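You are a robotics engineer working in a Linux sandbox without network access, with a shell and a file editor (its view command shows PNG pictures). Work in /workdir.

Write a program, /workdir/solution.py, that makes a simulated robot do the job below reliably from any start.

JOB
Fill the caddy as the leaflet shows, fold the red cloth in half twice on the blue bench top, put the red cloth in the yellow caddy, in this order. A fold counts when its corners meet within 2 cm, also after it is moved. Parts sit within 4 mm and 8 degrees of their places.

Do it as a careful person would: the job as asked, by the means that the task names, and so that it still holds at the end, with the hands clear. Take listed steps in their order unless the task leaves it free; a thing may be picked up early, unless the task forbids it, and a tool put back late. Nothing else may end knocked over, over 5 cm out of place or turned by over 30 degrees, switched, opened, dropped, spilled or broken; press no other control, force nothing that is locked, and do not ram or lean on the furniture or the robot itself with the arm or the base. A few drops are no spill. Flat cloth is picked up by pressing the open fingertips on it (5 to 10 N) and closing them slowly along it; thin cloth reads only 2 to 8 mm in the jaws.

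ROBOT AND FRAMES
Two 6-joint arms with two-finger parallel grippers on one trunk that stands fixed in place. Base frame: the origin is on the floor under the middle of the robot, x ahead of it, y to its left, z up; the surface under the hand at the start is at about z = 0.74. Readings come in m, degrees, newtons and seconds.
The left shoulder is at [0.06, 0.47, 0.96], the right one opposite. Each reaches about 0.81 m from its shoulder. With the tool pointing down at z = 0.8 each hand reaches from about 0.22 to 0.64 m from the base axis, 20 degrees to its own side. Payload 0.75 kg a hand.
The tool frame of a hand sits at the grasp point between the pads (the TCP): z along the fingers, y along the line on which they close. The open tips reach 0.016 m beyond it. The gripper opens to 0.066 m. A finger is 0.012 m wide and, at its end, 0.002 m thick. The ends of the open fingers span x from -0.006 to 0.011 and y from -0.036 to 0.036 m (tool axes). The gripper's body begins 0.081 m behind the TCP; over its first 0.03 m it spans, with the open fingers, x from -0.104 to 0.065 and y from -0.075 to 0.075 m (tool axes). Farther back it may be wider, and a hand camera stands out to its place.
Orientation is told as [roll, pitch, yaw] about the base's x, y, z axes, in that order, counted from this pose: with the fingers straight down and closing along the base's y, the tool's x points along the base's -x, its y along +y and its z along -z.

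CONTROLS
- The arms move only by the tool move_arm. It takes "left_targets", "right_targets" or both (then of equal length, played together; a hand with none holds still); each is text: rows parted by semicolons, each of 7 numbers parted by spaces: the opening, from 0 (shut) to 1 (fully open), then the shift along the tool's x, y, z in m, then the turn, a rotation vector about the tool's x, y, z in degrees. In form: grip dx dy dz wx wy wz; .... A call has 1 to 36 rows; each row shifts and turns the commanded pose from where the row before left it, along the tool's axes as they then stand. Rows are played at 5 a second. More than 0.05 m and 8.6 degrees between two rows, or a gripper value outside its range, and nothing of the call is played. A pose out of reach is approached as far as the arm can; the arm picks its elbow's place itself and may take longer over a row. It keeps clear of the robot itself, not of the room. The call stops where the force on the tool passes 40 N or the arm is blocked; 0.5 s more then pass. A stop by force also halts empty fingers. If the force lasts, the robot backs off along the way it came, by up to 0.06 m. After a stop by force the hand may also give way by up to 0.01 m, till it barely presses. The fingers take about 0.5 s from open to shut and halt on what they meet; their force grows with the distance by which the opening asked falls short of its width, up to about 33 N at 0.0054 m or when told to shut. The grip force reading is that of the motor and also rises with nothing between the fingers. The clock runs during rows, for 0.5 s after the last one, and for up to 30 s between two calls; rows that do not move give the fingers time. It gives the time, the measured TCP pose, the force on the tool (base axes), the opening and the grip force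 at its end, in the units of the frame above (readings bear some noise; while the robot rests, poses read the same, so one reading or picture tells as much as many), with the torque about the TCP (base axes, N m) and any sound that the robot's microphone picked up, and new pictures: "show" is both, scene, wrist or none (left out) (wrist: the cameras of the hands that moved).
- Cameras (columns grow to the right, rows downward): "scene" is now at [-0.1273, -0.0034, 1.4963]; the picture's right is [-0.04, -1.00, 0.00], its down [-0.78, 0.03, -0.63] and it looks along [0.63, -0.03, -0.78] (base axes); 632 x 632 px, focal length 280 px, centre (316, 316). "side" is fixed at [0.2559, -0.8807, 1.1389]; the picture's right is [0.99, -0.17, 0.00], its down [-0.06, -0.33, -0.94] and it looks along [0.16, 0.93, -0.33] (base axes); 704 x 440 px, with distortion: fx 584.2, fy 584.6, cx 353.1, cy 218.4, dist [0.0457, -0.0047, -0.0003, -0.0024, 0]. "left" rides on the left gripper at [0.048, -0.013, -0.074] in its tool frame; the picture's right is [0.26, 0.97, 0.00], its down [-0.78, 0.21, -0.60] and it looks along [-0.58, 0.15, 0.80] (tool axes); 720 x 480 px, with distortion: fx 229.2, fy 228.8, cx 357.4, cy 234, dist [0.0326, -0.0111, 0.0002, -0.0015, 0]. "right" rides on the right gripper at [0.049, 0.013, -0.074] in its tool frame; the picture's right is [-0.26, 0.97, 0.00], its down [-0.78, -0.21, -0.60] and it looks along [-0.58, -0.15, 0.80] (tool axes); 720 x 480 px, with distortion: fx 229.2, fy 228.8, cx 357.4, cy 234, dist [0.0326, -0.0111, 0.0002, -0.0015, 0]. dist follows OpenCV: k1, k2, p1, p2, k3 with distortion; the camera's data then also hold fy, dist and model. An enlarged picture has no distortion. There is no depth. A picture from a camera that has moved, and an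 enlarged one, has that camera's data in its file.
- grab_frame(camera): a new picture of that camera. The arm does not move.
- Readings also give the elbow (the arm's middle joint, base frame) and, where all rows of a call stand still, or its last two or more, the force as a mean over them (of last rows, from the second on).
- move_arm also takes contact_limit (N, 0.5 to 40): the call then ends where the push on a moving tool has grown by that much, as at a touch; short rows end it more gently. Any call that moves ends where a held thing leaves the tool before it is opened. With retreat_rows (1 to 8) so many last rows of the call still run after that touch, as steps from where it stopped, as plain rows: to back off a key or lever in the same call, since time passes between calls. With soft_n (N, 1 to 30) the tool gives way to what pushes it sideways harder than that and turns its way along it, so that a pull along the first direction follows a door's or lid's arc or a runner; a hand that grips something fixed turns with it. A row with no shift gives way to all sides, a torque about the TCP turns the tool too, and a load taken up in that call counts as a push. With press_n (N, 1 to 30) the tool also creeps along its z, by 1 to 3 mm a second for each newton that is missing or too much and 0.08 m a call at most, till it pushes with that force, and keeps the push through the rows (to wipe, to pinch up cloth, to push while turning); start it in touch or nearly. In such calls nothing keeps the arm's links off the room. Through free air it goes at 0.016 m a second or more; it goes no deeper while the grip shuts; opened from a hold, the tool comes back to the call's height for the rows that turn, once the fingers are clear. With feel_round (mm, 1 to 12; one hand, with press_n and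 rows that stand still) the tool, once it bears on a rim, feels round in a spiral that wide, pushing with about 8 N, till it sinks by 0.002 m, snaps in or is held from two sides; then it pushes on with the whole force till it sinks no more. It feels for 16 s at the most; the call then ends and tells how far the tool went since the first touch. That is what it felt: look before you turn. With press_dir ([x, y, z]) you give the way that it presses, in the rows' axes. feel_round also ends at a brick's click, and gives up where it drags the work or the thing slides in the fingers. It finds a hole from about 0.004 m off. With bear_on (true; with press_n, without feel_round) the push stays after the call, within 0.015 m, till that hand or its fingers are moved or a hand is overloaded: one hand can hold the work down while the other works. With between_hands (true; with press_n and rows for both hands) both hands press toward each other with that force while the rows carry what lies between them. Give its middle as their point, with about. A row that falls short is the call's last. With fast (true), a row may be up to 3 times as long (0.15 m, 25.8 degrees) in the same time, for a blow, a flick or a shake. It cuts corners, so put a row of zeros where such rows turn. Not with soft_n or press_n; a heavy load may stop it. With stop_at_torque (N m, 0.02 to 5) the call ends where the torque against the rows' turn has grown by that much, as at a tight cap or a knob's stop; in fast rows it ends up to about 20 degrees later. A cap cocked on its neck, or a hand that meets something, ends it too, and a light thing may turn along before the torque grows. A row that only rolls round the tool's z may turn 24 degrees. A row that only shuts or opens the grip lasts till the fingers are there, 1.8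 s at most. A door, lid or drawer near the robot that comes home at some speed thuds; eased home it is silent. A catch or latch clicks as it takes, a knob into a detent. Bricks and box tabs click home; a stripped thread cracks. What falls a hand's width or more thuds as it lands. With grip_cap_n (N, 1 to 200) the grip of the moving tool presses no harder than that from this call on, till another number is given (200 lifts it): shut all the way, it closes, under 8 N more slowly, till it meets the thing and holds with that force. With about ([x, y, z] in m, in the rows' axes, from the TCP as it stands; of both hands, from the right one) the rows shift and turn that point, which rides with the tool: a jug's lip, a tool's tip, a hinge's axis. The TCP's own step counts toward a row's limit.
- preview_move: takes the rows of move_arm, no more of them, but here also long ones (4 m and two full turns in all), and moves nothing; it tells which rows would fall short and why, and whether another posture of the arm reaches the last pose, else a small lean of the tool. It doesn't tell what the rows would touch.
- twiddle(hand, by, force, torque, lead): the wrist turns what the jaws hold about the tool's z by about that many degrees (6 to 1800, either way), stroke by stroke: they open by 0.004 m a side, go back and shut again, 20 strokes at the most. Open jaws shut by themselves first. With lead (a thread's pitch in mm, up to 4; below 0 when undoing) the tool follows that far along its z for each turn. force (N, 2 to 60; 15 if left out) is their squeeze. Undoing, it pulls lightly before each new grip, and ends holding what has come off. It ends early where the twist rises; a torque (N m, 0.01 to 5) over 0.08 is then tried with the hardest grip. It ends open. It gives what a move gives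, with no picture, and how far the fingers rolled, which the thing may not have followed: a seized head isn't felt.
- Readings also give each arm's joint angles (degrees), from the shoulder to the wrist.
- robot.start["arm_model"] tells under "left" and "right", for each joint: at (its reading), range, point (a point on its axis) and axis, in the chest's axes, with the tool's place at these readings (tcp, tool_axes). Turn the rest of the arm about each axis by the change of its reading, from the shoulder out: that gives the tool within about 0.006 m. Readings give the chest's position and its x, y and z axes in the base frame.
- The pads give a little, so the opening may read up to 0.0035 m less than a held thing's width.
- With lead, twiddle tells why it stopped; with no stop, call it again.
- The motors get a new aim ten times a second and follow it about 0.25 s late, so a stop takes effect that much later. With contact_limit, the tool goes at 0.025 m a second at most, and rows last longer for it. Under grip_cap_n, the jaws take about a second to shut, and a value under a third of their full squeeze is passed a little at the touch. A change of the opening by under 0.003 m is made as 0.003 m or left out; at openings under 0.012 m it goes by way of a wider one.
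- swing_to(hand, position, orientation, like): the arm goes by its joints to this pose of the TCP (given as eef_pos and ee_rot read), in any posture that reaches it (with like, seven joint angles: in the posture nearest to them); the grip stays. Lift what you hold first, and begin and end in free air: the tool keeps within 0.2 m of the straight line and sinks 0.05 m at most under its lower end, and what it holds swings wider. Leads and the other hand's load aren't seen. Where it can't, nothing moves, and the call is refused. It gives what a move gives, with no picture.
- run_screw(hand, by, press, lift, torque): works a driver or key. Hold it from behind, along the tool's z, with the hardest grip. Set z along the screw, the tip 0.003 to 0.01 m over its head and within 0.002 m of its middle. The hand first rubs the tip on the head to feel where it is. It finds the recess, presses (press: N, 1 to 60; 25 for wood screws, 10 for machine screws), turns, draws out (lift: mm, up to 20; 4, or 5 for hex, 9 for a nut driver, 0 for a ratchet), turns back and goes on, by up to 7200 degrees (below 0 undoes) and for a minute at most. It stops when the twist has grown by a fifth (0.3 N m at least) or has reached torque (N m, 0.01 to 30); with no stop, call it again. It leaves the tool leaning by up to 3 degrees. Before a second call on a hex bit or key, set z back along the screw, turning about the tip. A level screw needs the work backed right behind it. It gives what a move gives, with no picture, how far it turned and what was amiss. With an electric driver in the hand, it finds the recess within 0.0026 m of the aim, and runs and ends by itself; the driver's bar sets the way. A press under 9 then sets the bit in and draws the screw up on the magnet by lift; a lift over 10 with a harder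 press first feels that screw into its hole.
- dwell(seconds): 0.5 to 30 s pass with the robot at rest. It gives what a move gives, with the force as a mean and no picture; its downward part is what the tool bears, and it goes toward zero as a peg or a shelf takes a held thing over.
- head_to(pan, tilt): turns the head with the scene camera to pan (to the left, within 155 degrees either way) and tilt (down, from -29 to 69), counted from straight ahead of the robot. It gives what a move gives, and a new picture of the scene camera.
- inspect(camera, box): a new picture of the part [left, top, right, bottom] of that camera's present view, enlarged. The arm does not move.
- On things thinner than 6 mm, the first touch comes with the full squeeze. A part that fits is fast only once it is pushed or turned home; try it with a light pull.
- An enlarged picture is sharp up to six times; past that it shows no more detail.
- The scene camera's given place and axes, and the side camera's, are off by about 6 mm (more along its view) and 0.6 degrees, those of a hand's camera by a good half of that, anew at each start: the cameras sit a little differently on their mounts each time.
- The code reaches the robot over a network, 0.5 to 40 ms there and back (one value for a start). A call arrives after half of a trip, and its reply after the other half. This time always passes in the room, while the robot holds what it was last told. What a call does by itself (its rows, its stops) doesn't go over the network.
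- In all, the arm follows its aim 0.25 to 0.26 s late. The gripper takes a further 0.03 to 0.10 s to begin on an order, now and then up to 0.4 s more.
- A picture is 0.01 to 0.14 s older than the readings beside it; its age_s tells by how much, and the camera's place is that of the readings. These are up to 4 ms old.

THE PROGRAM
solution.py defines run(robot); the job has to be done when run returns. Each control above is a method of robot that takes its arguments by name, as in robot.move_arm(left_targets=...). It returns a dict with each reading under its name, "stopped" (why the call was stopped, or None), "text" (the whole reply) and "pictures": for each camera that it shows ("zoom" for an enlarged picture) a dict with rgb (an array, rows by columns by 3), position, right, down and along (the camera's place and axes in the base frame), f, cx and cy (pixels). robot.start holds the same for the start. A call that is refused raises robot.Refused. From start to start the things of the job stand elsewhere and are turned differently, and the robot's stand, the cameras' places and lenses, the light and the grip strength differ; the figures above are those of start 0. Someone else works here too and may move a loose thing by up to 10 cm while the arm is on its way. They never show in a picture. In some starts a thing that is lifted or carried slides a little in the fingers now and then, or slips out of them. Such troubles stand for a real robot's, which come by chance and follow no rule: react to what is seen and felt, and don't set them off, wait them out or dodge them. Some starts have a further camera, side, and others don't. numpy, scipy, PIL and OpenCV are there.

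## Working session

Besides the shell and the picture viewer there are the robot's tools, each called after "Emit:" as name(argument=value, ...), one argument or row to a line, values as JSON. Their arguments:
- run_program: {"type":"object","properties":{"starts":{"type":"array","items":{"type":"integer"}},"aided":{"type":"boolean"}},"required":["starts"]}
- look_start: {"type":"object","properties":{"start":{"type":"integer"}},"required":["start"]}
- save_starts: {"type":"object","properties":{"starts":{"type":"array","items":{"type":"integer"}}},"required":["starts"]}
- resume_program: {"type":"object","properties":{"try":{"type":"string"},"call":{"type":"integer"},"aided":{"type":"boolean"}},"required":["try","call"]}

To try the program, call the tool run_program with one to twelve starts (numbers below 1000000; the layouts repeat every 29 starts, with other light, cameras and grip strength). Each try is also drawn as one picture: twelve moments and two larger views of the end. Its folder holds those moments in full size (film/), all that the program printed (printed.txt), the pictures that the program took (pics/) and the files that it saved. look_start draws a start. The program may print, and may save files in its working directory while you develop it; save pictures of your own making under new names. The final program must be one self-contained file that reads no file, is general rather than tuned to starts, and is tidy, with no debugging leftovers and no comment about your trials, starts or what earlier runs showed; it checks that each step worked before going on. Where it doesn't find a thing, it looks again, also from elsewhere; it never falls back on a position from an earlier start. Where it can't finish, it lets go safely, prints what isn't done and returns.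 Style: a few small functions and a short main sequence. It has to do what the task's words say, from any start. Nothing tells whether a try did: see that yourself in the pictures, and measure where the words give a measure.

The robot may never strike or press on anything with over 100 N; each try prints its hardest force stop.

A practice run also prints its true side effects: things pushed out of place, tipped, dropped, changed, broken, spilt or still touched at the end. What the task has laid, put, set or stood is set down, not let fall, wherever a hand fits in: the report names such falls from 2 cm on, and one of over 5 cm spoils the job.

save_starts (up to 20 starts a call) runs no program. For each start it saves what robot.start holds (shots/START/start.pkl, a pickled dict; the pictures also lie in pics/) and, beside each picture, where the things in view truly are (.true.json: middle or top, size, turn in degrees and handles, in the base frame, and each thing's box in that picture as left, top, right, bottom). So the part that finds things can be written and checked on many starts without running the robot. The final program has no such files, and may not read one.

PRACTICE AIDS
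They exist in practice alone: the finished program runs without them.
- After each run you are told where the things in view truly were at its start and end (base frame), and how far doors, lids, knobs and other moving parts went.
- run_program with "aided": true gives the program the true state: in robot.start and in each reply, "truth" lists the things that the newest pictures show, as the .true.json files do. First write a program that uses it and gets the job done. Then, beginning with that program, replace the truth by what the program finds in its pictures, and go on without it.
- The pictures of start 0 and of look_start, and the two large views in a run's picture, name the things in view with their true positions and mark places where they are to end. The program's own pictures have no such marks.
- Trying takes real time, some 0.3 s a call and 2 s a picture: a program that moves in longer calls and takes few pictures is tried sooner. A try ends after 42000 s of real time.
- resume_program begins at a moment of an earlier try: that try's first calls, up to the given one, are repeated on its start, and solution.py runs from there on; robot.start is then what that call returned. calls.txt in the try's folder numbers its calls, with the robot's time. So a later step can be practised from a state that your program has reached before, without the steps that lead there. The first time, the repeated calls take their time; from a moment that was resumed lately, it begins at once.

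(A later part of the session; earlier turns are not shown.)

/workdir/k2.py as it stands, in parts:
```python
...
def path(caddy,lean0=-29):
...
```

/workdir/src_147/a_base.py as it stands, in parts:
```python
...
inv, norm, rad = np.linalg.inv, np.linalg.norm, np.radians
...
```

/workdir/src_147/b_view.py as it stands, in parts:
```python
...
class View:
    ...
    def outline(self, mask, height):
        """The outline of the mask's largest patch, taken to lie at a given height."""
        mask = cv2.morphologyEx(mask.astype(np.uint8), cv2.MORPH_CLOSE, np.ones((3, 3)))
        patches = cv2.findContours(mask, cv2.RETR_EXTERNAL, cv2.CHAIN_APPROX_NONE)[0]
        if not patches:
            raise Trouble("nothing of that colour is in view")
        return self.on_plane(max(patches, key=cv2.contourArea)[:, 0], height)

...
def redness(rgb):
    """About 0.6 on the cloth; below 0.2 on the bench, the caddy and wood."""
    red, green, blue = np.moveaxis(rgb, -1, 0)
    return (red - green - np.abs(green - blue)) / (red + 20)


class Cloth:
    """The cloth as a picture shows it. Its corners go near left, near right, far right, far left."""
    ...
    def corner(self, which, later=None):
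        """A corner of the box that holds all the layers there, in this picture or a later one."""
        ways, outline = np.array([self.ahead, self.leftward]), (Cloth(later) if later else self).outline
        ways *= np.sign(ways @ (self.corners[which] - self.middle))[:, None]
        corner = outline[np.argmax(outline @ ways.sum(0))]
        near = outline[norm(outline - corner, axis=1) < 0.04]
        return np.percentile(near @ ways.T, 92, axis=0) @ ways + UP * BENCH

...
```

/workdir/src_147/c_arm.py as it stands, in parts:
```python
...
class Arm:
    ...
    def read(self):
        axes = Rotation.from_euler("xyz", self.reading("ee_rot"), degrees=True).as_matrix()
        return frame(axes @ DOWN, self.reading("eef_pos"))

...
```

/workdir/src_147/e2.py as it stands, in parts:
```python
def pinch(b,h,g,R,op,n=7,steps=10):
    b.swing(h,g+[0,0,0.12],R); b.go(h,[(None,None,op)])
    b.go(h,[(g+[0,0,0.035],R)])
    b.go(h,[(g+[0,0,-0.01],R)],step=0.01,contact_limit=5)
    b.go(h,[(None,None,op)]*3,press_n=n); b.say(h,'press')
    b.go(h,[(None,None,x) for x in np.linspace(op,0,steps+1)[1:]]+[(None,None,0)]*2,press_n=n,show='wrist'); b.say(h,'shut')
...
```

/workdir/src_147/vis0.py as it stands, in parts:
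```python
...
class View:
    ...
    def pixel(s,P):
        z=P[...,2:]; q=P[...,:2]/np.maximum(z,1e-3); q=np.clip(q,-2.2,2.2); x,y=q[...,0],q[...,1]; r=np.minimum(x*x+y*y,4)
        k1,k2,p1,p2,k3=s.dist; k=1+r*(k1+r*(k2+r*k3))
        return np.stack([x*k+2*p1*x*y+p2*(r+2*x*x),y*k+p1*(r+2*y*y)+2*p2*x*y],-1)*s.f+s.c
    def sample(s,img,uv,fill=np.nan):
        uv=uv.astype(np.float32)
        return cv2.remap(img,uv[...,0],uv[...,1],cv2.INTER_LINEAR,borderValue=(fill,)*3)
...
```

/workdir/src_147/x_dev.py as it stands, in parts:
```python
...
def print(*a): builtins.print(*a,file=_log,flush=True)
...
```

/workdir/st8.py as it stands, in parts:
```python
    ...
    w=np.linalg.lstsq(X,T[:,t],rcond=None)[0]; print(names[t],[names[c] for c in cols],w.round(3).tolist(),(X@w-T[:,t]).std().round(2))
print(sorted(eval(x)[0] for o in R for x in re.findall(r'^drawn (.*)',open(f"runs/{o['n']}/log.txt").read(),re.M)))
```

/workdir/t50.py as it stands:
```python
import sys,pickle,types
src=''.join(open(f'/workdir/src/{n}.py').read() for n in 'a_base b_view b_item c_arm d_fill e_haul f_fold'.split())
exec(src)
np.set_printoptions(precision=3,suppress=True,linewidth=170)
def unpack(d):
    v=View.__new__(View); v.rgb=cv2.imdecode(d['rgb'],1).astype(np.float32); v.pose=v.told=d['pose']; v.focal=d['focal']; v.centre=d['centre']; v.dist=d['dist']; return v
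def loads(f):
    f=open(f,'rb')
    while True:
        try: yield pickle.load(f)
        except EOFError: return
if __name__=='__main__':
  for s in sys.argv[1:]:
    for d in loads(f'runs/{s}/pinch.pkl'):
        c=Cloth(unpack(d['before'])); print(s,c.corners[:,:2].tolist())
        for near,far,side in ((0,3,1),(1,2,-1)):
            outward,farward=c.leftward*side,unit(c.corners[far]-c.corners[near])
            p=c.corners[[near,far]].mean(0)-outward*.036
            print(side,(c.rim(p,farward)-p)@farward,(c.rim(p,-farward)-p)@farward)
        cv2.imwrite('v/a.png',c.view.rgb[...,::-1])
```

```bash
cd /workdir; cat > t80.py <<'E'
import json,glob,os
exec(open('t50.py').read().split("if __name__")[0])
def load(f):
    j=json.load(open(f[:-4]+'.json')); j['rgb']=cv2.imread(f)[...,::-1]; return View(j)
if __name__=='__main__':
  for d in sorted(glob.glob('runs/%s*'%sys.argv[1])):
    fs=sorted(glob.glob(d+'/pics/*.png')); depth=None
    for i,f in enumerate(fs):
        if 'left' in f and i+2<len(fs) and 'right' in fs[i+1] and i>10:
            c=Cloth(load(fs[i-1])); v=load(fs[i+2]); depth=depth or c.depth
            print(d,os.path.basename(f),'sides',(c.sides*1e3).round(),'c0',c.corners[0,:2],'drawn',[round(1e3*((c.corner(n,v)-c.corners[3-n])@c.ahead+depth)) for n in (0,1)])
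E
python3 t80.py 147; for d in runs/14[0-6]_*; do [ -f $d/log.txt ] && echo $(basename $d) $(grep -E "^Q|^drawn|^L down" $d/log.txt | sed -E 's/L down.*pairs/ P/; s/bend.*//' | tr '\n' ' '); done | cut -c1-330 | grep Q | tail -62
```

```text
runs/147_start306 326_left.png sides [293. 292.] c0 [0.233 0.325] drawn [22, 19]
runs/147_start307 423_left.png sides [296. 291.] c0 [0.244 0.395] drawn [22, 20]
runs/147_start308 446_left.png sides [301. 297.] c0 [0.252 0.417] drawn [18, 23]
runs/147_start309 360_left.png sides [298. 296.] c0 [0.26  0.276] drawn [22, 21]
runs/147_start311 380_left.png sides [283. 293.] c0 [0.222 0.252] drawn [27, 15]
runs/147_start312 417_left.png sides [289. 299.] c0 [0.222 0.29 ] drawn [18, 10]
runs/147_start313 395_left.png sides [294. 295.] c0 [0.225 0.322] drawn [11, 13]
runs/147_start313 477_left.png sides [289. 291.] c0 [0.249 0.325] drawn [26, 19]
runs/147_start314 408_left.png sides [296. 298.] c0 [0.218 0.397] drawn [9, 16]
runs/147_start314 477_left.png sides [280. 297.] c0 [0.294 0.438] drawn [36, 14]
runs/147_start314 507_left.png sides [290. 296.] c0 [0.281 0.43 ] drawn [28, 15]
runs/147_start314 575_left.png sides [289. 292.] c0 [0.301 0.423] drawn [31, 23]
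runs/147_start315 402_left.png sides [303. 300.] c0 [0.24  0.403] drawn [30, 26]
runs/147_start316 379_left.png sides [291. 288.] c0 [0.246 0.416] drawn [21, 18]
runs/147_start317 621_left.png sides [305. 298.] c0 [0.262 0.424] drawn [23, 19]
144_start282 Q | t6 14 [29, 17] =1 g20 | t6 -5 [15, 26] =6 g23 drawn [27, 13] P 12 10
144_start283 Q | t6 4 [29, 15] =-10 g23 | t6 -10 [17, 23] =-4 g23 drawn [26, 12] P 12 14
144_start284 Q | t6 -5 [24, 23] =-5 g25 | t6 -7 [21, 21] =-6 g25 drawn [21, 18] P 13 11
144_start285 Q | t6 5 [29, 18] =-6 g25 | t14 -1 [17, 25] =7 g22 drawn [27, 16] P 14 14
144_start286 Q | t6 -2 [18, 21] =2 g20 | t20 -7 [18, 22] =-3 g20 drawn [27, 14] P 12 8
144_start287 Q | t6 5 [26, 19] =-2 g28 | t10 -1 [17, 20] =2 g24 drawn [25, 22] P 12 13
144_start288 Q | t6 -8 [20, 25] =-3 g20 | t22 -2 [20, -14] =-35 g0 drawn [19, 15] Q | t6 -4 [20, 17] =-7 g21 | t12 0 [20, 17] =-2 g24 drawn [23, 18] P 13 10
144_start289 Q | t6 4 [21, 20] =4 g20 | t6 10 [22, 17] =6 g20 drawn [20, 19] P 18 13
144_start290 Q | t6 22 [27, 18] =13 g20 | t20 4 [18, 22] =8 g20 drawn [23, 13] P 11 8
144_start291 Q | t6 19 [27, 19] =10 g20 | t8 2 [19, 22] =5 g23 drawn [27, 18] P 13 13
144_start292 Q | t6 -7 [23, 20] =-10 g23 | t22 -5 [17, 19] =-4 g21 drawn [20, 17] P 13 11
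145_start293 Q | t6 11 [24, 21] =8 g26 | t18 4 [19, 22] =7 g22 drawn [22, 18] P 12 10
145_start295 Q | t6 7 [22, 22] =8 g19 | t6 2 [18, 18] =1 g23 drawn [21, 16] P 12 11
145_start296 Q | t6 11 [22, 19] =8 g23 | t6 -1 [15, 23] =7 g23 drawn [23, 11] P 16 13
145_start297 Q | t6 8 [27, 18] =-2 g20 | t6 0 [18, 25] =6 g22 drawn [27, 16] P 12 13
145_start298 Q | t6 0 [27, 17] =-10 g20 | t14 -7 [19, 18] =-8 g24 drawn [28, 19] P 11 10
145_start299 Q | t6 -4 [26, 16] =-13 g18 | t6 -7 [18, 22] =-4 g24 drawn [25, 22] P 18 23
145_start300 Q | t6 4 [24, 21] =0 g20 | t14 -2 [18, 22] =2 g23 drawn [24, 14] P 12 10
145_start301 Q | t6 2 [23, 21] =1 g22 | t6 2 [18, 21] =4 g23 drawn [21, 16] P 12 12
145_start302 Q | t6 8 [22, 20] =5 g21 | t6 -5 [17, 25] =3 g22 drawn [25, 16] P 14 14
145_start303 Q | t6 6 [24, 21] =3 g16 | t14 3 [18, 19] =5 g24 drawn [23, 19] Q | t6 5 [18, 17] =4 g20 | t16 0 [17, 20] =4 g20 drawn [24, 18] P 13 11
145_start304 Q | t6 26 [18, 24] =32 g22 | t6 5 [18, 22] =8 g22 drawn [11, 14] Q | t6 13 [30, 32] =16 g19 | t6 11 [18, 18] =12 g22 drawn [36, 19] Q | t6 12 [29, 16] =-1 g0 | t6 7 [19, 22] =11 g22 drawn [40, 18] Q | t6 9 [22, 48] =36 g19 | t6 6 [16, 20] =10 g22 drawn [32, 15] P 42 5
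145_start305 Q | t6 -15 [21, 22] =-15 g20 | t6 -15 [18, 24] =-9 g20 drawn [23, 17] P 10 10
146_start282 Q | t6 10 [26, 19] =2 g20 | t6 -1 [17, 22] =4 g23 drawn [23, 11] Q | t6 7 [24, 18] =1 g20 | t6 5 [18, 18] =5 g23 drawn [27, 18] Q | t6 6 [22, 19] =2 g23 | t6 8 [-2, 0] =9 g0 drawn [24, 9] Q | t6 3 [21, 18] =0 g20 | t6 4 [18, 17] =3 g20 drawn [25, 23] P 17 15
146_start289 Q | t6 16 [27, 17] =6 g20 | t6 -2 [17, 25] =6 g23 drawn [28, 16] Q | t6 8 [18, 15] =5 g20 | t6 3 [16, 20] =7 g20 drawn [28, 20] Q | t6 4 [22, 18] =0 g20 | t8 4 [18, 19] =5 g23 drawn [26, 22] P 14 13
146_start297 Q | t6 9 [27, 17] =-2 g25 | t6 -5 [16, 26] =5 g22 drawn [25, 15] Q | t6 7 [21, 14] =-1 g22 | t6 -6 [13, 25] =6 g22 drawn [27, 15] Q | t6 5 [23, 16] =-2 g20 | t6 -4 [14, 25] =7 g22 drawn [28, 16] P 15 13
146_start302 Q | t6 7 [22, 19] =4 g18 | t6 0 [19, 22] =3 g22 drawn [24, 17] Q | t6 1 [18, 19] =2 g21 | t6 -3 [16, 21] =2 g21 drawn [22, 17] Q | t6 2 [18, 18] =1 g19 | t6 -4 [13, 22] =5 g21 drawn [29, 18] P 16 16
146_start304 Q | t6 10 [23, 20] =7 g19 | t6 8 [19, 20] =9 g22 drawn [24, 15] Q | t6 13 [21, 16] =9 g22 | t6 17 [23, 14] =8 g22 drawn [24, 24] Q | t6 12 [20, 16] =8 g19 | t6 7 [15, 21] =12 g22 drawn [27, 17] P 15 16
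```

```bash
cd /workdir && cat > t81.py <<'E'
import glob,re,sys
rows=[]
for d in sorted(glob.glob('runs/1[1-4]*')):
    try: t=open(d+'/log.txt').read()
    except: continue
    if '\nQ ' not in t or d.startswith('runs/146'): continue
    pre=t[:t.index('\nQ ')]; see=re.findall(r'^C see \S+ (\[[^\]]*\])',pre,re.M)
    Q=re.findall(r'^Q \| (.*?) \| (.*)$',t,re.M); P=re.findall(r'^L down left (\[.*?\]) (\[.*?\]) right (\[.*?\]) (\[.*?\])',t,re.M)
    if not see or not P: continue
    p=[eval(x) for x in P[0]]
    s=int(d.split('start')[1]); rows.append((eval(see[-1])[0],eval(see[-1])[1],d[5:],s%29,len(see)-2,Q[0][0],len(Q),[p[1][i]-p[0][i] for i in (0,1)],[p[3][i]-p[2][i] for i in (0,1)]))
for r in sorted(rows): print(*r)
E
python3 t81.py | tail -130
```

```text
214 397 115_start169 24 0 t6 -5 [26, 18] =-13 g21 1 [2, -12] [2, -10]
217 261 145_start297 7 0 t6 8 [27, 18] =-2 g20 1 [5, -11] [0, -13]
217 395 144_start285 24 0 t6 5 [29, 18] =-6 g25 1 [5, -13] [-1, -14]
217 398 137_start272 11 0 t6 6 [24, 18] =0 g25 1 [2, -12] [1, -11]
217 398 138_start272 11 0 t6 4 [26, 20] =-1 g18 1 [3, -13] [2, -10]
218 390 145_start301 11 0 t6 2 [23, 21] =1 g22 1 [2, -12] [6, -10]
218 394 134_start243 11 0 t6 6 [26, 19] =0 g18 1 [3, -13] [7, -10]
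218 394 136_start243 11 0 t6 7 [26, 19] =0 g18 1 [2, -13] [6, -10]
219 382 121_start203 0 1 t6 16 [24, 20] =11 g22 1 [2, -11] [2, -8]
219 399 121_start214 11 0 t6 1 [23, 22] =-1 g20 1 [4, -15] [5, -7]
220 255 137_start268 7 0 t6 7 [25, 21] =2 g22 1 [2, -12] [2, -11]
220 413 110_start3 3 0 t6 13 [23, 20] =11 g24 1 [4, -13] [-1, -11]
221 273 136_start253 21 0 t6 11 [28, 15] =-2 g20 1 [4, -12] [-5, -13]
221 288 136_start254 22 0 t6 3 [25, 18] =-4 g23 1 [5, -10] [2, -11]
221 420 137_start264 3 0 t6 13 [26, 17] =4 g20 1 [1, -13] [2, -10]
222 419 117_start177 3 0 t6 13 [27, 18] =4 g22 1 [0, -14] [2, -10]
222 421 145_start293 3 0 t6 11 [24, 21] =8 g26 1 [2, -12] [3, -10]
224 290 111_start22 22 0 t6 5 [30, 17] =-8 g23 1 [3, -9] [6, -9]
224 290 112_start22 22 0 t6 4 [29, 17] =-9 g21 1 [3, -10] [6, -10]
226 333 111_start44 15 0 t6 -1 [24, 20] =-5 g20 1 [3, -14] [0, -12]
226 333 112_start44 15 0 t6 -3 [24, 23] =-4 g20 1 [11, -17] [-13, -17]
227 347 115_start160 15 0 t6 -11 [23, 22] =-12 g19 1 [0, -14] [4, -9]
228 331 136_start255 23 0 t6 5 [27, 19] =-3 g19 1 [3, -13] [-4, -13]
228 389 110_start1 1 1 t6 17 [24, 17] =9 g19 2 [5, -14] [0, -14]
229 353 145_start305 15 0 t6 -15 [21, 22] =-15 g20 1 [3, -11] [2, -11]
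230 384 110_start11 11 0 t6 1 [22, 22] =2 g21 1 [1, -13] [-6, -11]
230 402 136_start256 24 0 t6 -3 [30, 14] =-18 g20 1 [0, -11] [6, -7]
231 314 134_start248 16 0 t6 14 [22, 19] =10 g21 1 [0, -13] [6, -10]
231 341 111_start15 15 0 t6 -6 [22, 21] =-8 g21 1 [2, -13] [0, -11]
231 341 112_start15 15 0 t6 -10 [22, 22] =-10 g19 1 [0, -12] [4, -10]
233 349 138_start276 15 0 t6 -9 [22, 24] =-7 g20 1 [2, -11] [2, -11]
233 392 137_start262 1 1 t6 0 [23, 20] =-3 g20 1 [3, -12] [5, -11]
234 324 138_start277 16 0 t6 9 [25, 21] =5 g23 1 [7, -13] [0, -14]
234 359 115_start159 14 0 t6 -3 [24, 22] =-5 g20 1 [4, -17] [-11, -16]
234 359 117_start159 14 0 t6 0 [25, 17] =-8 g20 1 [4, -13] [3, -12]
235 391 110_start0 0 1 t6 -3 [20, 22] =-1 g21 1 [3, -11] [2, -10]
236 348 138_start275 14 0 t6 1 [20, 21] =3 g20 1 [4, -14] [-2, -12]
236 398 134_start242 10 0 t6 15 [29, 13] =0 g19 1 [9, -17] [13, -14]
237 315 111_start16 16 0 t6 13 [26, 19] =7 g21 1 [5, -12] [-4, -15]
237 315 112_start16 16 0 t6 11 [21, 21] =11 g24 1 [4, -12] [-3, -13]
237 344 134_start247 15 0 t6 -12 [21, 22] =-11 g21 1 [2, -13] [2, -10]
238 261 115_start152 7 0 t6 -7 [20, 22] =-4 g20 1 [3, -15] [-4, -14]
238 408 136_start257 25 0 t6 9 [25, 15] =0 g19 1 [4, -13] [-1, -12]
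239 421 144_start286 25 0 t6 -2 [18, 21] =2 g20 1 [1, -12] [3, -7]
240 445 144_start292 2 0 t6 -7 [23, 20] =-10 g23 1 [-1, -13] [4, -10]
241 323 115_start161 16 0 t6 7 [24, 18] =1 g21 1 [1, -12] [8, -11]
241 323 117_start161 16 0 t6 16 [27, 12] =1 g22 2 [7, -12] [2, -13]
241 428 115_start147 2 0 t6 -9 [15, 25] =1 g18 1 [1, -13] [3, -11]
242 335 145_start304 14 0 t6 26 [18, 24] =32 g22 4 [-41, -10] [-2, -4]
242 398 137_start261 0 2 t6 7 [27, 19] =-1 g19 1 [4, -13] [-4, -12]
243 335 144_start284 23 0 t6 -5 [24, 23] =-5 g25 1 [1, -13] [1, -11]
243 355 121_start188 14 0 t6 1 [23, 19] =-3 g21 1 [2, -14] [2, -11]
243 390 121_start204 1 1 t6 7 [24, 21] =4 g22 1 [11, -16] [8, -12]
243 394 110_start10 10 0 t6 2 [19, 23] =5 g18 1 [-1, -11] [3, -8]
244 342 134_start246 14 0 t6 16 [28, 17] =5 g19 1 [5, -10] [4, -11]
244 403 138_start266 5 1 t6 6 [21, 21] =7 g19 1 [3, -14] [-7, -13]
244 404 115_start163 18 1 t6 13 [26, 17] =4 g19 1 [-1, -10] [6, -7]
244 425 117_start172 27 0 t6 -8 [25, 17] =-15 g18 1 [1, -12] [6, -10]
244 438 117_start176 2 0 t6 -2 [26, 19] =-10 g19 1 [3, -13] [3, -12]
245 300 134_start241 9 0 t6 -1 [25, 19] =-8 g20 1 [4, -13] [-2, -12]
245 429 136_start259 27 0 t6 8 [29, 10] =-11 g18 1 [-4, -13] [-1, -8]
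246 330 144_start289 28 0 t6 4 [21, 20] =4 g20 1 [12, -14] [4, -12]
246 342 111_start23 23 0 t6 -10 [25, 20] =-15 g20 1 [3, -13] [-2, -11]
246 342 112_start23 23 0 t6 -11 [24, 20] =-14 g24 1 [3, -13] [4, -9]
246 345 111_start43 14 0 t6 8 [19, 24] =13 g24 1 [1, -13] [-3, -12]
246 391 144_start291 1 1 t6 19 [27, 19] =10 g20 1 [6, -12] [1, -13]
246 416 110_start26 26 1 t6 0 [22, 22] =0 g22 1 [3, -12] [-4, -12]
247 345 112_start43 14 0 t6 2 [19, 27] =9 g24 1 [-1, -11] [1, -10]
247 392 117_start162 17 1 t6 5 [22, 17] =0 g20 3 [2, -11] [7, -11]
247 395 138_start278 17 1 t6 10 [24, 18] =5 g24 1 [4, -10] [13, -8]
248 299 121_start212 9 0 t6 -2 [26, 14] =-14 g18 1 [3, -13] [-1, -13]
248 324 110_start28 28 0 t6 6 [24, 19] =1 g20 1 [2, -12] [0, -12]
248 324 111_start28 28 0 t6 7 [26, 16] =-3 g22 1 [5, -13] [-1, -13]
248 324 112_start28 28 0 t6 7 [26, 17] =-2 g24 1 [3, -12] [5, -11]
248 391 145_start295 5 1 t6 7 [22, 22] =8 g19 1 [2, -12] [7, -8]
248 408 144_start287 26 1 t6 5 [26, 19] =-2 g28 1 [4, -11] [5, -12]
249 294 137_start270 9 0 t6 7 [27, 16] =-5 g23 1 [1, -14] [10, -10]
249 372 110_start20 20 0 t6 -8 [22, 23] =-7 g20 1 [1, -13] [0, -11]
249 406 137_start266 5 1 t6 13 [24, 19] =8 g19 1 [3, -12] [3, -9]
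249 411 138_start258 26 1 t6 6 [23, 18] =1 g24 1 [4, -13] [-3, -13]
250 342 111_start14 14 0 t6 5 [23, 20] =2 g20 1 [3, -12] [3, -11]
250 393 145_start300 10 0 t6 4 [24, 21] =0 g20 1 [4, -11] [3, -10]
250 402 134_start249 17 1 t6 10 [26, 19] =3 g19 1 [0, -11] [3, -8]
250 477 117_start179 5 0 t6 14 [21, 19] =12 g22 1 [1, -13] [2, -9]
251 342 112_start14 14 0 t6 8 [24, 17] =1 g20 1 [4, -15] [-6, -15]
251 414 136_start258 26 1 t6 2 [24, 19] =-3 g18 1 [5, -11] [1, -12]
251 430 137_start263 2 0 t6 -5 [24, 23] =-6 g20 1 [2, -11] [2, -9]
252 364 136_start252 20 0 t6 -4 [23, 23] =-5 g21 1 [3, -16] [-13, -13]
252 404 115_start170 25 0 t6 9 [27, 20] =2 g22 1 [8, -13] [-3, -12]
253 400 115_start162 17 1 t6 2 [23, 21] =0 g17 1 [1, -14] [-9, -12]
253 402 134_start250 18 1 t6 12 [25, 15] =2 g17 1 [5, -14] [-7, -13]
255 385 121_start223 20 0 t6 -13 [24, 19] =-18 g18 1 [1, -13] [1, -8]
255 471 115_start150 5 0 t6 20 [24, 19] =15 g17 2 [3, -13] [7, -10]
256 306 145_start299 9 0 t6 -4 [26, 16] =-13 g18 1 [4, -17] [-16, -17]
257 271 111_start19 19 0 t6 5 [26, 17] =-4 g21 1 [3, -12] [3, -10]
257 272 112_start19 19 0 t6 6 [29, 17] =-5 g21 1 [4, -10] [5, -11]
257 336 136_start260 28 0 t6 10 [11, 30] =29 g18 1 [-37, 2] [6, 3]
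258 265 145_start302 12 0 t6 8 [22, 20] =5 g21 1 [6, -13] [0, -14]
258 294 110_start9 9 0 t6 -2 [24, 20] =-5 g22 1 [3, -12] [0, -12]
258 386 121_start213 10 0 t6 1 [20, 22] =2 g21 1 [5, -13] [1, -13]
259 279 136_start251 19 2 t6 -6 [20, 18] =-7 g20 2 [5, -16] [2, -14]
260 270 110_start19 19 0 t6 1 [24, 19] =-5 g21 1 [2, -12] [3, -10]
263 418 121_start201 27 1 t6 -10 [23, 17] =-16 g22 1 [4, -12] [1, -10]
264 415 144_start288 27 0 t6 -8 [20, 25] =-3 g20 2 [3, -13] [2, -10]
265 267 134_start244 12 0 t6 6 [22, 18] =2 g21 1 [7, -15] [-3, -14]
266 281 138_start280 19 0 t6 -4 [23, 19] =-8 g24 1 [2, -13] [2, -11]
267 272 111_start12 12 0 t6 -1 [21, 18] =-4 g22 1 [5, -15] [-5, -13]
267 272 112_start12 12 0 t6 -2 [21, 18] =-4 g19 1 [5, -12] [-1, -13]
267 421 117_start187 13 1 t6 3 [26, 18] =-6 g18 1 [2, -13] [-4, -12]
268 431 121_start216 13 1 t6 -3 [23, 20] =-6 g20 1 [3, -14] [-8, -13]
270 267 115_start157 12 0 t6 -5 [24, 23] =-5 g23 1 [23, -17] [-8, -17]
270 267 117_start157 12 0 t6 5 [24, 19] =0 g18 1 [5, -15] [-4, -13]
270 417 145_start303 13 1 t6 6 [24, 21] =3 g16 2 [1, -13] [2, -11]
270 424 134_start245 13 1 t6 10 [26, 18] =2 g19 1 [4, -10] [5, -8]
272 423 136_start240 8 1 t6 3 [26, 15] =-8 g26 1 [8, -11] [3, -10]
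274 413 137_start269 8 1 t6 -1 [23, 19] =-5 g19 1 [6, -10] [3, -10]
275 202 145_start296 6 0 t6 11 [22, 19] =8 g23 1 [9, -13] [5, -12]
275 270 138_start273 12 0 t6 -1 [22, 20] =-2 g20 1 [4, -15] [-5, -15]
275 411 117_start182 8 1 t6 3 [23, 19] =-1 g17 1 [0, -13] [-2, -8]
275 415 110_start8 8 1 t6 -2 [26, 20] =-8 g19 1 [4, -11] [9, -9]
276 203 121_start209 6 0 t6 9 [24, 17] =2 g20 1 [2, -12] [-2, -13]
276 414 138_start274 13 1 t6 1 [21, 21] =1 g23 1 [2, -12] [3, -10]
278 190 117_start180 6 0 t6 14 [22, 17] =8 g21 1 [3, -14] [-6, -15]
279 414 145_start298 8 1 t6 0 [27, 17] =-10 g20 1 [3, -11] [0, -10]
280 270 137_start273 12 0 t6 -1 [24, 19] =-6 g20 1 [4, -13] [-1, -14]
283 420 134_start240 8 1 t6 -3 [25, 18] =-10 g19 1 [3, -12] [2, -10]
284 208 110_start6 6 0 t6 10 [25, 16] =2 g20 1 [8, -15] [-2, -14]
284 208 111_start6 6 0 t6 11 [25, 17] =4 g20 1 [3, -10] [1, -10]
284 208 112_start6 6 0 t6 3 [21, 21] =2 g22 1 [2, -13] [-1, -12]
295 196 137_start267 6 0 t6 11 [25, 17] =3 g23 1 [0, -12] [2, -12]
```

```bash
cd /workdir && cat > t82.py <<'E'
exec(open('t80.py').read().split("if __name__=='__main__':\n  for d")[0])
ims=[]
for d in sorted(glob.glob('runs/147*')):
    fs=sorted(glob.glob(d+'/pics/*.png')); last=None
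    for i,f in enumerate(fs):
        if 'left' in f and i+2<len(fs) and 'right' in fs[i+1] and i>10: last=i
    if not last: continue
    i=last; c=Cloth(load(fs[i-1])); v=load(fs[i+2])
    xs,ys=np.meshgrid(np.arange(.17,-.17,-.001),np.arange(.23,-.23,-.001),indexing='ij')
    im=np.nan_to_num(sample(v.rgb,v.pixel(c.middle+xs[...,None]*c.ahead+ys[...,None]*c.leftward))).astype(np.uint8)[...,::-1].copy()
    for p in c.outline[::6]: cv2.circle(im,(int((.23-(p-c.middle)@c.leftward)*1e3),int((.17-(p-c.middle)@c.ahead)*1e3)),1,(0,255,255),-1)
    cv2.putText(im,d[-3:],(4,18),0,.6,(0,255,0),2); ims.append(im)
ims.append(ims[0]*0)
cv2.imwrite('m1.png',np.vstack([np.hstack(ims[i:i+3]) for i in range(0,12,3)]))
E
python3 t82.py; sed -n 326,358p runs/147_start306/calls.txt | tr '\n' ';'; echo;  sed -n 417,450p runs/147_start312/calls.txt | tr '\n' ';'; echo; sed -n 360,392p runs/147_start309/calls.txt | tr '\n' ';'
```

```text
326 356.4 s move_arm;327 357.7 s move_arm;328 359.0 s move_arm;329 359.8 s move_arm;330 361.1 s move_arm;331 362.6 s move_arm;332 363.3 s move_arm;333 364.2 s move_arm;334 365.3 s move_arm;335 366.7 s move_arm;336 367.4 s move_arm;337 369.2 s move_arm;338 370.3 s move_arm;339 372.0 s swing_to;340 373.1 s head_to;341 373.1 s inspect;342 375.0 s swing_to;343 375.7 s move_arm;344 375.8 s grab_frame;345 377.3 s move_arm;346 378.7 s move_arm;347 380.0 s move_arm;348 380.8 s move_arm;349 381.5 s move_arm;350 382.7 s move_arm;351 384.0 s move_arm;352 388.4 s move_arm;353 389.3 s move_arm;354 390.5 s move_arm;355 392.6 s swing_to;356 393.7 s head_to;357 393.8 s inspect;358 396.0 s swing_to;
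417 444.6 s move_arm;418 445.3 s move_arm;419 446.1 s move_arm;420 446.8 s move_arm;421 448.2 s move_arm;422 449.5 s move_arm;423 450.3 s move_arm;424 451.6 s move_arm;425 453.0 s move_arm;426 453.7 s move_arm;427 454.5 s move_arm;428 455.2 s move_arm;429 456.0 s move_arm;430 457.3 s move_arm;431 458.7 s move_arm;432 459.4 s move_arm;433 461.2 s move_arm;434 462.4 s move_arm;435 464.1 s swing_to;436 465.1 s head_to;437 465.1 s inspect;438 467.0 s swing_to;439 467.8 s move_arm;440 467.8 s grab_frame;441 469.4 s move_arm;442 470.2 s move_arm;443 471.3 s move_arm;444 472.7 s move_arm;445 477.0 s move_arm;446 478.0 s move_arm;447 479.1 s move_arm;448 481.3 s swing_to;449 482.4 s head_to;450 482.4 s inspect;
360 382.9 s inspect;361 384.6 s swing_to;362 385.5 s move_arm;363 386.6 s move_arm;364 387.9 s move_arm;365 389.2 s move_arm;366 389.9 s move_arm;367 391.3 s move_arm;368 392.6 s move_arm;369 393.3 s move_arm;370 394.0 s move_arm;371 395.4 s move_arm;372 396.7 s move_arm;373 397.4 s move_arm;374 399.1 s move_arm;375 400.2 s move_arm;376 401.9 s swing_to;377 402.9 s head_to;378 402.9 s inspect;379 404.8 s swing_to;380 405.5 s move_arm;381 405.5 s grab_frame;382 407.1 s move_arm;383 408.4 s move_arm;384 409.7 s move_arm;385 414.1 s move_arm;386 415.0 s move_arm;387 416.1 s move_arm;388 418.2 s swing_to;389 419.2 s head_to;390 419.3 s inspect;391 421.4 s swing_to;392 422.1 s move_arm;
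```

View /workdir/m1.png

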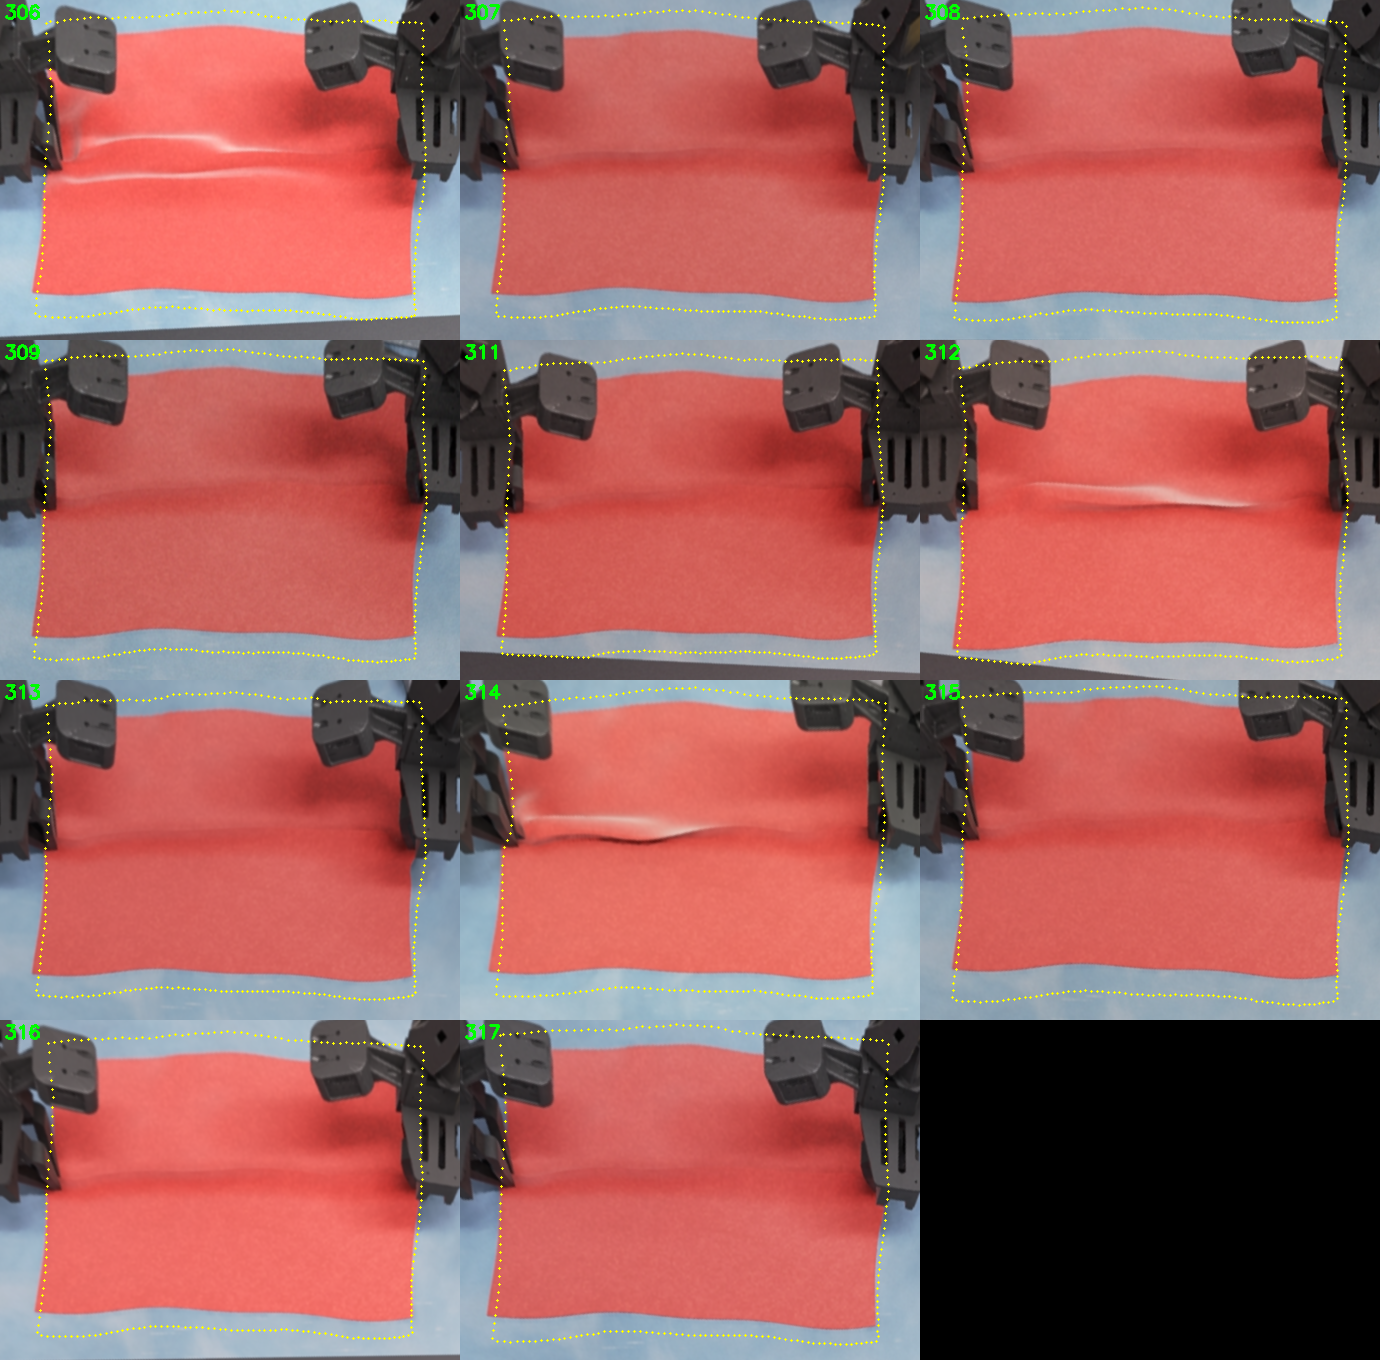

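```bash
cd /workdir && cat > t83.py <<'E'
exec(open('t80.py').read().split("if __name__=='__main__':\n  for d")[0])
def rect(c,v):
    xs,ys=np.meshgrid(np.arange(.17,-.17,-.001),np.arange(.23,-.23,-.001),indexing='ij')
    return np.nan_to_num(sample(v.rgb,v.pixel(c.middle+xs[...,None]*c.ahead+ys[...,None]*c.leftward))).astype(np.uint8)
out=[]
for d in sorted(glob.glob('runs/1[0-4]*')):
    if os.path.exists(d+'/pinch.pkl') and os.path.exists(d+'/log.txt'):
        t=open(d+'/log.txt').read(); segs=t.split('\nQ ')[1:]
        try: ds=list(loads(d+'/pinch.pkl'))
        except Exception as e: continue
        for k,(p,s) in enumerate(zip(ds,segs)):
            if 'before' not in p: continue
            P=re.findall(r'^L down left (\[.*?\]) (\[.*?\]) right (\[.*?\]) (\[.*?\])',s,re.M); res=None
            if P: q=[np.array(eval(x)) for x in P[0]]; res=np.r_[(q[1]-q[0])[:2],(q[3]-q[2])[:2]]
            b=unpack(p['before']); c=Cloth(b); dr=re.findall(r'^drawn (.*)',s,re.M)
            out.append(dict(n=d[5:].replace('start','')+'.%d'%k,b=rect(c,b),a=rect(c,unpack(p['after'])),res=res,q=s.split('\n')[0],dr=dr[:1]))
    elif d.startswith('runs/147'):
        fs=sorted(glob.glob(d+'/pics/*.png')); k=0
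        for i,f in enumerate(fs):
            if 'left' in f and i+2<len(fs) and 'right' in fs[i+1] and i>10:
                b=load(fs[i-1]); c=Cloth(b); out.append(dict(n=d[5:].replace('start','')+'.%d'%k,b=rect(c,b),a=rect(c,load(fs[i+2])),res=None,q='',dr=[])); k+=1
pickle.dump(out,open('rect.pkl','wb')); print(len(out))
E
python3 t83.py; cat > t84.py <<'E'
exec(open('t50.py').read().split("if __name__")[0])
D=pickle.load(open('rect.pkl','rb'))
for d in D:
    a,b=(cv2.GaussianBlur(d[k].astype(np.float32),(0,0),1)[120:220,90:370] for k in 'ab')
    r=redness(a)/np.median(redness(b)); d['m']=1-np.percentile(r,.3)
D.sort(key=lambda d:-d['m'])
if __name__=='__main__':
  for d in D[:42]: print(d['n'],round(d['m'],2),d['res'],d['q'],*d['dr'])
  print([round(float(d['m']),2) for d in D[42::8]])
  for d in D[42:]:
    if d['res'] is not None and max(norm(d['res'][:2]),norm(d['res'][2:]))>17.5: print('  ',d['n'],round(d['m'],2),d['res'],d['q'],*d['dr'])
E
python3 t84.py
```

```text
262
103_5.1 1.01 None | t6 13 [23, 17] =7 g25 | t10 -35 [13, -4] =-53 g25 [23, 47]
105_21.0 0.94 [ 42 -27   5 -26] | t6 -40 [18, 25] =-34 g22 | t6 -3 [18, 23] =3 g26 [16, 12]
105_13.0 0.82 None | t6 -52 [14, 26] =-40 g19 | t12 -69 [19, 17] =-71 g22 [11, 31]
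103_13.0 0.74 None | t6 8 [25, 17] =-1 g19 | t20 -17 [32, 39] =-10 g22 [26, 29]
103_13.2 0.74 None | t6 -2 [17, 15] =-4 g22 | t20 -12 [31, 32] =-11 g22 [35, 32]
103_13.1 0.74 None | t6 13 [34, 17] =-5 g19 | t20 -13 [34, 11] =-36 g22 [42, 33]
103_13.3 0.72 None | t6 6 [19, 12] =-1 g22 | t16 -39 [17, -3] =-59 g22 [29, 54]
147_314.0 0.69 None 
147_314.1 0.65 None 
147_314.2 0.64 None 
106_21.0 0.63 [-27   6   5   7] | t6 18 [28, 31] =21 g19 | t6 -6 [15, 23] =3 g22 [25, 12]
136_260.0 0.63 [-37   2   6   3] | t6 10 [11, 30] =29 g18 | t6 -8 [18, 21] =-5 g21 [12, 14]
147_314.3 0.62 None 
103_26.0 0.62 [  4 -15 -20  -4] | t6 10 [24, 16] =2 g22 | t12 -18 [31, 39] =-10 g25 [24, 26]
105_26.0 0.61 [ 48 -27  -1 -29] | t6 -46 [16, 26] =-36 g22 | t14 -8 [15, 23] =0 g20 [16, 13]
147_312.0 0.6 None 
105_20.0 0.59 [ 44 -24  13 -25] | t6 -64 [15, 30] =-49 g20 | t6 -9 [21, 20] =-9 g24 [13, 17]
105_14.0 0.58 [ 45 -29  -3 -31] | t6 -49 [14, 28] =-35 g23 | t6 -4 [15, 24] =5 g23 [14, 9]
105_6.0 0.58 [ 40 -29  12 -25] | t6 -42 [16, 23] =-35 g20 | t6 -3 [16, 24] =5 g22 [17, 13]
103_23.0 0.58 [ 1 -9  4 -7] | t6 -10 [19, 23] =-7 g26 | t6 -27 [12, 26] =-12 g24 [20, 6]
105_18.0 0.58 [ 47 -28   0 -29] | t6 -43 [17, 28] =-32 g22 | t12 0 [20, 19] =-1 g22 [17, 17]
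103_8.3 0.57 None | t6 -6 [18, 22] =-2 g24 | t16 -22 [34, 5] =-51 g23 [22, 41]
146_282.2 0.54 None | t6 6 [22, 19] =2 g23 | t6 8 [-2, 0] =9 g0 [24, 9]
145_304.0 0.54 None | t6 26 [18, 24] =32 g22 | t6 5 [18, 22] =8 g22 [11, 14]
102_23.0 0.54 [  3 -13  -5  -9] | t6 -14 [18, 23] =-9 g26 | t6 -27 [13, 29] =-11 g22 [19, 9]
103_8.4 0.53 None | t6 -1 [19, 18] =-2 g22 | t16 -25 [31, 7] =-50 g23 [23, 39]
145_304.3 0.53 [-41 -10  -2  -4] | t6 9 [22, 48] =36 g19 | t6 6 [16, 20] =10 g22 [32, 15]
144_286.0 0.53 [  1 -12   3  -7] | t6 -2 [18, 21] =2 g20 | t20 -7 [18, 22] =-3 g20 [27, 14]
103_19.0 0.53 [ 13 -15  22 -15] | t6 4 [26, 15] =-7 g23 | t6 -18 [17, 43] =7 g21 [26, 12]
105_2.0 0.53 [ 45 -29   5 -28] | t6 -51 [15, 26] =-41 g20 | t16 -4 [17, 22] =1 g22 [16, 15]
145_304.1 0.52 None | t6 13 [30, 32] =16 g19 | t6 11 [18, 18] =12 g22 [36, 19]
116_14.1 0.52 None | t6 4 [23, 14] =-5 g20 | t6 5 [19, 19] =5 g23 [27, 21]
101_23.0 0.51 [  4 -11   3 -11] | t6 -14 [20, 24] =-10 g26 | t6 -23 [18, 23] =-18 g22 [18, 15]
101_22.0 0.51 [ 4 -9  1 -8] | t6 -2 [23, 20] =-5 g24 | t6 -12 [14, 24] =-2 g21 [24, 8]
105_8.0 0.51 [ 49 -55 -63 -58] | t6 -46 [20, 21] =-45 g19 | t20 67 [16, 18] =68 g22 [23, 21]
147_306.0 0.51 None 
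145_304.2 0.51 None | t6 12 [29, 16] =-1 g0 | t6 7 [19, 22] =11 g22 [40, 18]
103_8.0 0.49 None | t6 -3 [21, 19] =-4 g24 | t14 -23 [39, 38] =-24 g24 [21, 34]
103_8.1 0.48 None | t6 4 [22, 16] =-2 g24 | t14 -27 [32, 39] =-20 g24 [22, 33]
100_14.0 0.48 None | t6 12 [43, 9] =-21 g20 | t6 -6 [16, 32] =10 g23 [36, 15]
105_13.4 0.48 [ 52 -31 -14 -26] | t6 -60 [9, 29] =-40 g19 | t18 3 [13, 17] =7 g22 [15, 19]
116_14.0 0.48 None | t6 14 [28, -21] =-36 g0 | t6 10 [22, 18] =5 g23 [28, 18]
[0.47, 0.42, 0.32, 0.29, 0.21, 0.18, 0.15, 0.14, 0.13, 0.12, 0.11, 0.11, 0.11, 0.1, 0.1, 0.1, 0.09, 0.08, 0.08, 0.07, 0.06, 0.05, 0.04, 0.03, 0.01, -0.0, -0.01, -0.02]
   105_12.0 0.47 [ 42 -26   5 -26] | t6 -60 [14, 31] =-43 g22 | t6 -12 [17, 23] =-6 g22 [13, 10]
   101_15.0 0.44 [  6 -17 -15 -15] | t6 -12 [17, 24] =-5 g26 | t6 -12 [15, 23] =-4 g22 [18, 10]
   144_289.0 0.14 [ 12 -14   4 -12] | t6 4 [21, 20] =4 g20 | t6 10 [22, 17] =6 g20 [20, 19]
   115_159.0 0.13 [  4 -17 -11 -16] | t6 -3 [24, 22] =-5 g20 | t6 -3 [20, 21] =-3 g24 [22, 17]
   112_44.0 0.12 [ 11 -17 -13 -17] | t6 -3 [24, 23] =-4 g20 | t6 0 [20, 21] =1 g24 [22, 16]
   121_204.0 0.11 [ 11 -16   8 -12] | t6 7 [24, 21] =4 g22 | t8 2 [18, 18] =2 g22 [24, 22]
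   101_14.0 0.1 [ 23 -18  -5 -14] | t6 11 [26, 15] =0 g20 | t6 -4 [16, 24] =4 g26 [27, 9]
   136_252.0 0.09 [  3 -16 -13 -13] | t6 -4 [23, 23] =-5 g21 | t6 -1 [22, 21] =-2 g24 [22, 18]
   134_242.0 0.09 [  9 -17  13 -14] | t6 15 [29, 13] =0 g19 | t14 -1 [20, 21] =0 g22 [31, 17]
   115_157.0 0.01 [ 23 -17  -8 -17] | t6 -5 [24, 23] =-5 g23 | t6 -5 [19, 21] =-4 g22 [22, 16]
   145_299.0 -0.0 [  4 -17 -16 -17] | t6 -4 [26, 16] =-13 g18 | t6 -7 [18, 22] =-4 g24 [25, 22]
```

```bash
cd /workdir && cat > t85.py <<'E'
exec(open('t84.py').read().split("if __name__=='__main__':\n  for d")[0])
N={d['n']:d for d in D}; ims=[]
for n in sys.argv[1:]:
    k='a'
    if n[-1]=='b': n=n[:-1]; k='b'
    d=N[n]; im=d[k][95:245,10:450,::-1].copy(); cv2.putText(im,f"{n}{k} {d['m']:.2f} {'' if d['res'] is None else d['res'][[0,2]]}",(60,14),0,.5,(0,255,0),1)
    for x in range(0,440,20): cv2.circle(im,(x,75),1,(0,255,255),-1)
    ims.append(im)
while len(ims)%4: ims.append(ims[0]*0)
cv2.imwrite('m1.png',np.vstack([np.hstack(ims[i:i+4]) for i in range(0,len(ims),4)]))
print([(d['n'],round(float(d['m']),2)) for d in D[42:70]])
E
python3 t85.py 147_314.{0,1,2,3} 147_314.{0,1,2,3}b 145_304.{0,1,2,3} 145_304.{0,1,2,3}b 136_260.0 106_21.0 147_312.0 147_306.0 147_313.0 144_286.0 103_23.0 101_22.0 105_{21,26,20,14}.0 103_26.0 103_19.0 103_8.0 100_14.0 147_{307,309,311,317}.0
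```

```text
[('146_289.0', 0.47), ('144_288.0', 0.47), ('105_12.0', 0.47), ('101_19.0', 0.47), ('103_8.2', 0.46), ('103_8.5', 0.45), ('101_15.0', 0.44), ('103_5.2', 0.43), ('106_2.0', 0.42), ('134_247.0', 0.4), ('103_22.0', 0.39), ('103_5.3', 0.37), ('103_20.0', 0.35), ('144_285.0', 0.33), ('103_5.0', 0.33), ('101_43.0', 0.32), ('101_28.0', 0.32), ('136_253.0', 0.32), ('121_225.0', 0.32), ('116_44.0', 0.32), ('101_12.0', 0.31), ('105_13.2', 0.3), ('136_258.0', 0.3), ('136_256.0', 0.29), ('144_290.0', 0.29), ('112_22.0', 0.27), ('144_282.0', 0.27), ('136_259.0', 0.26)]
```

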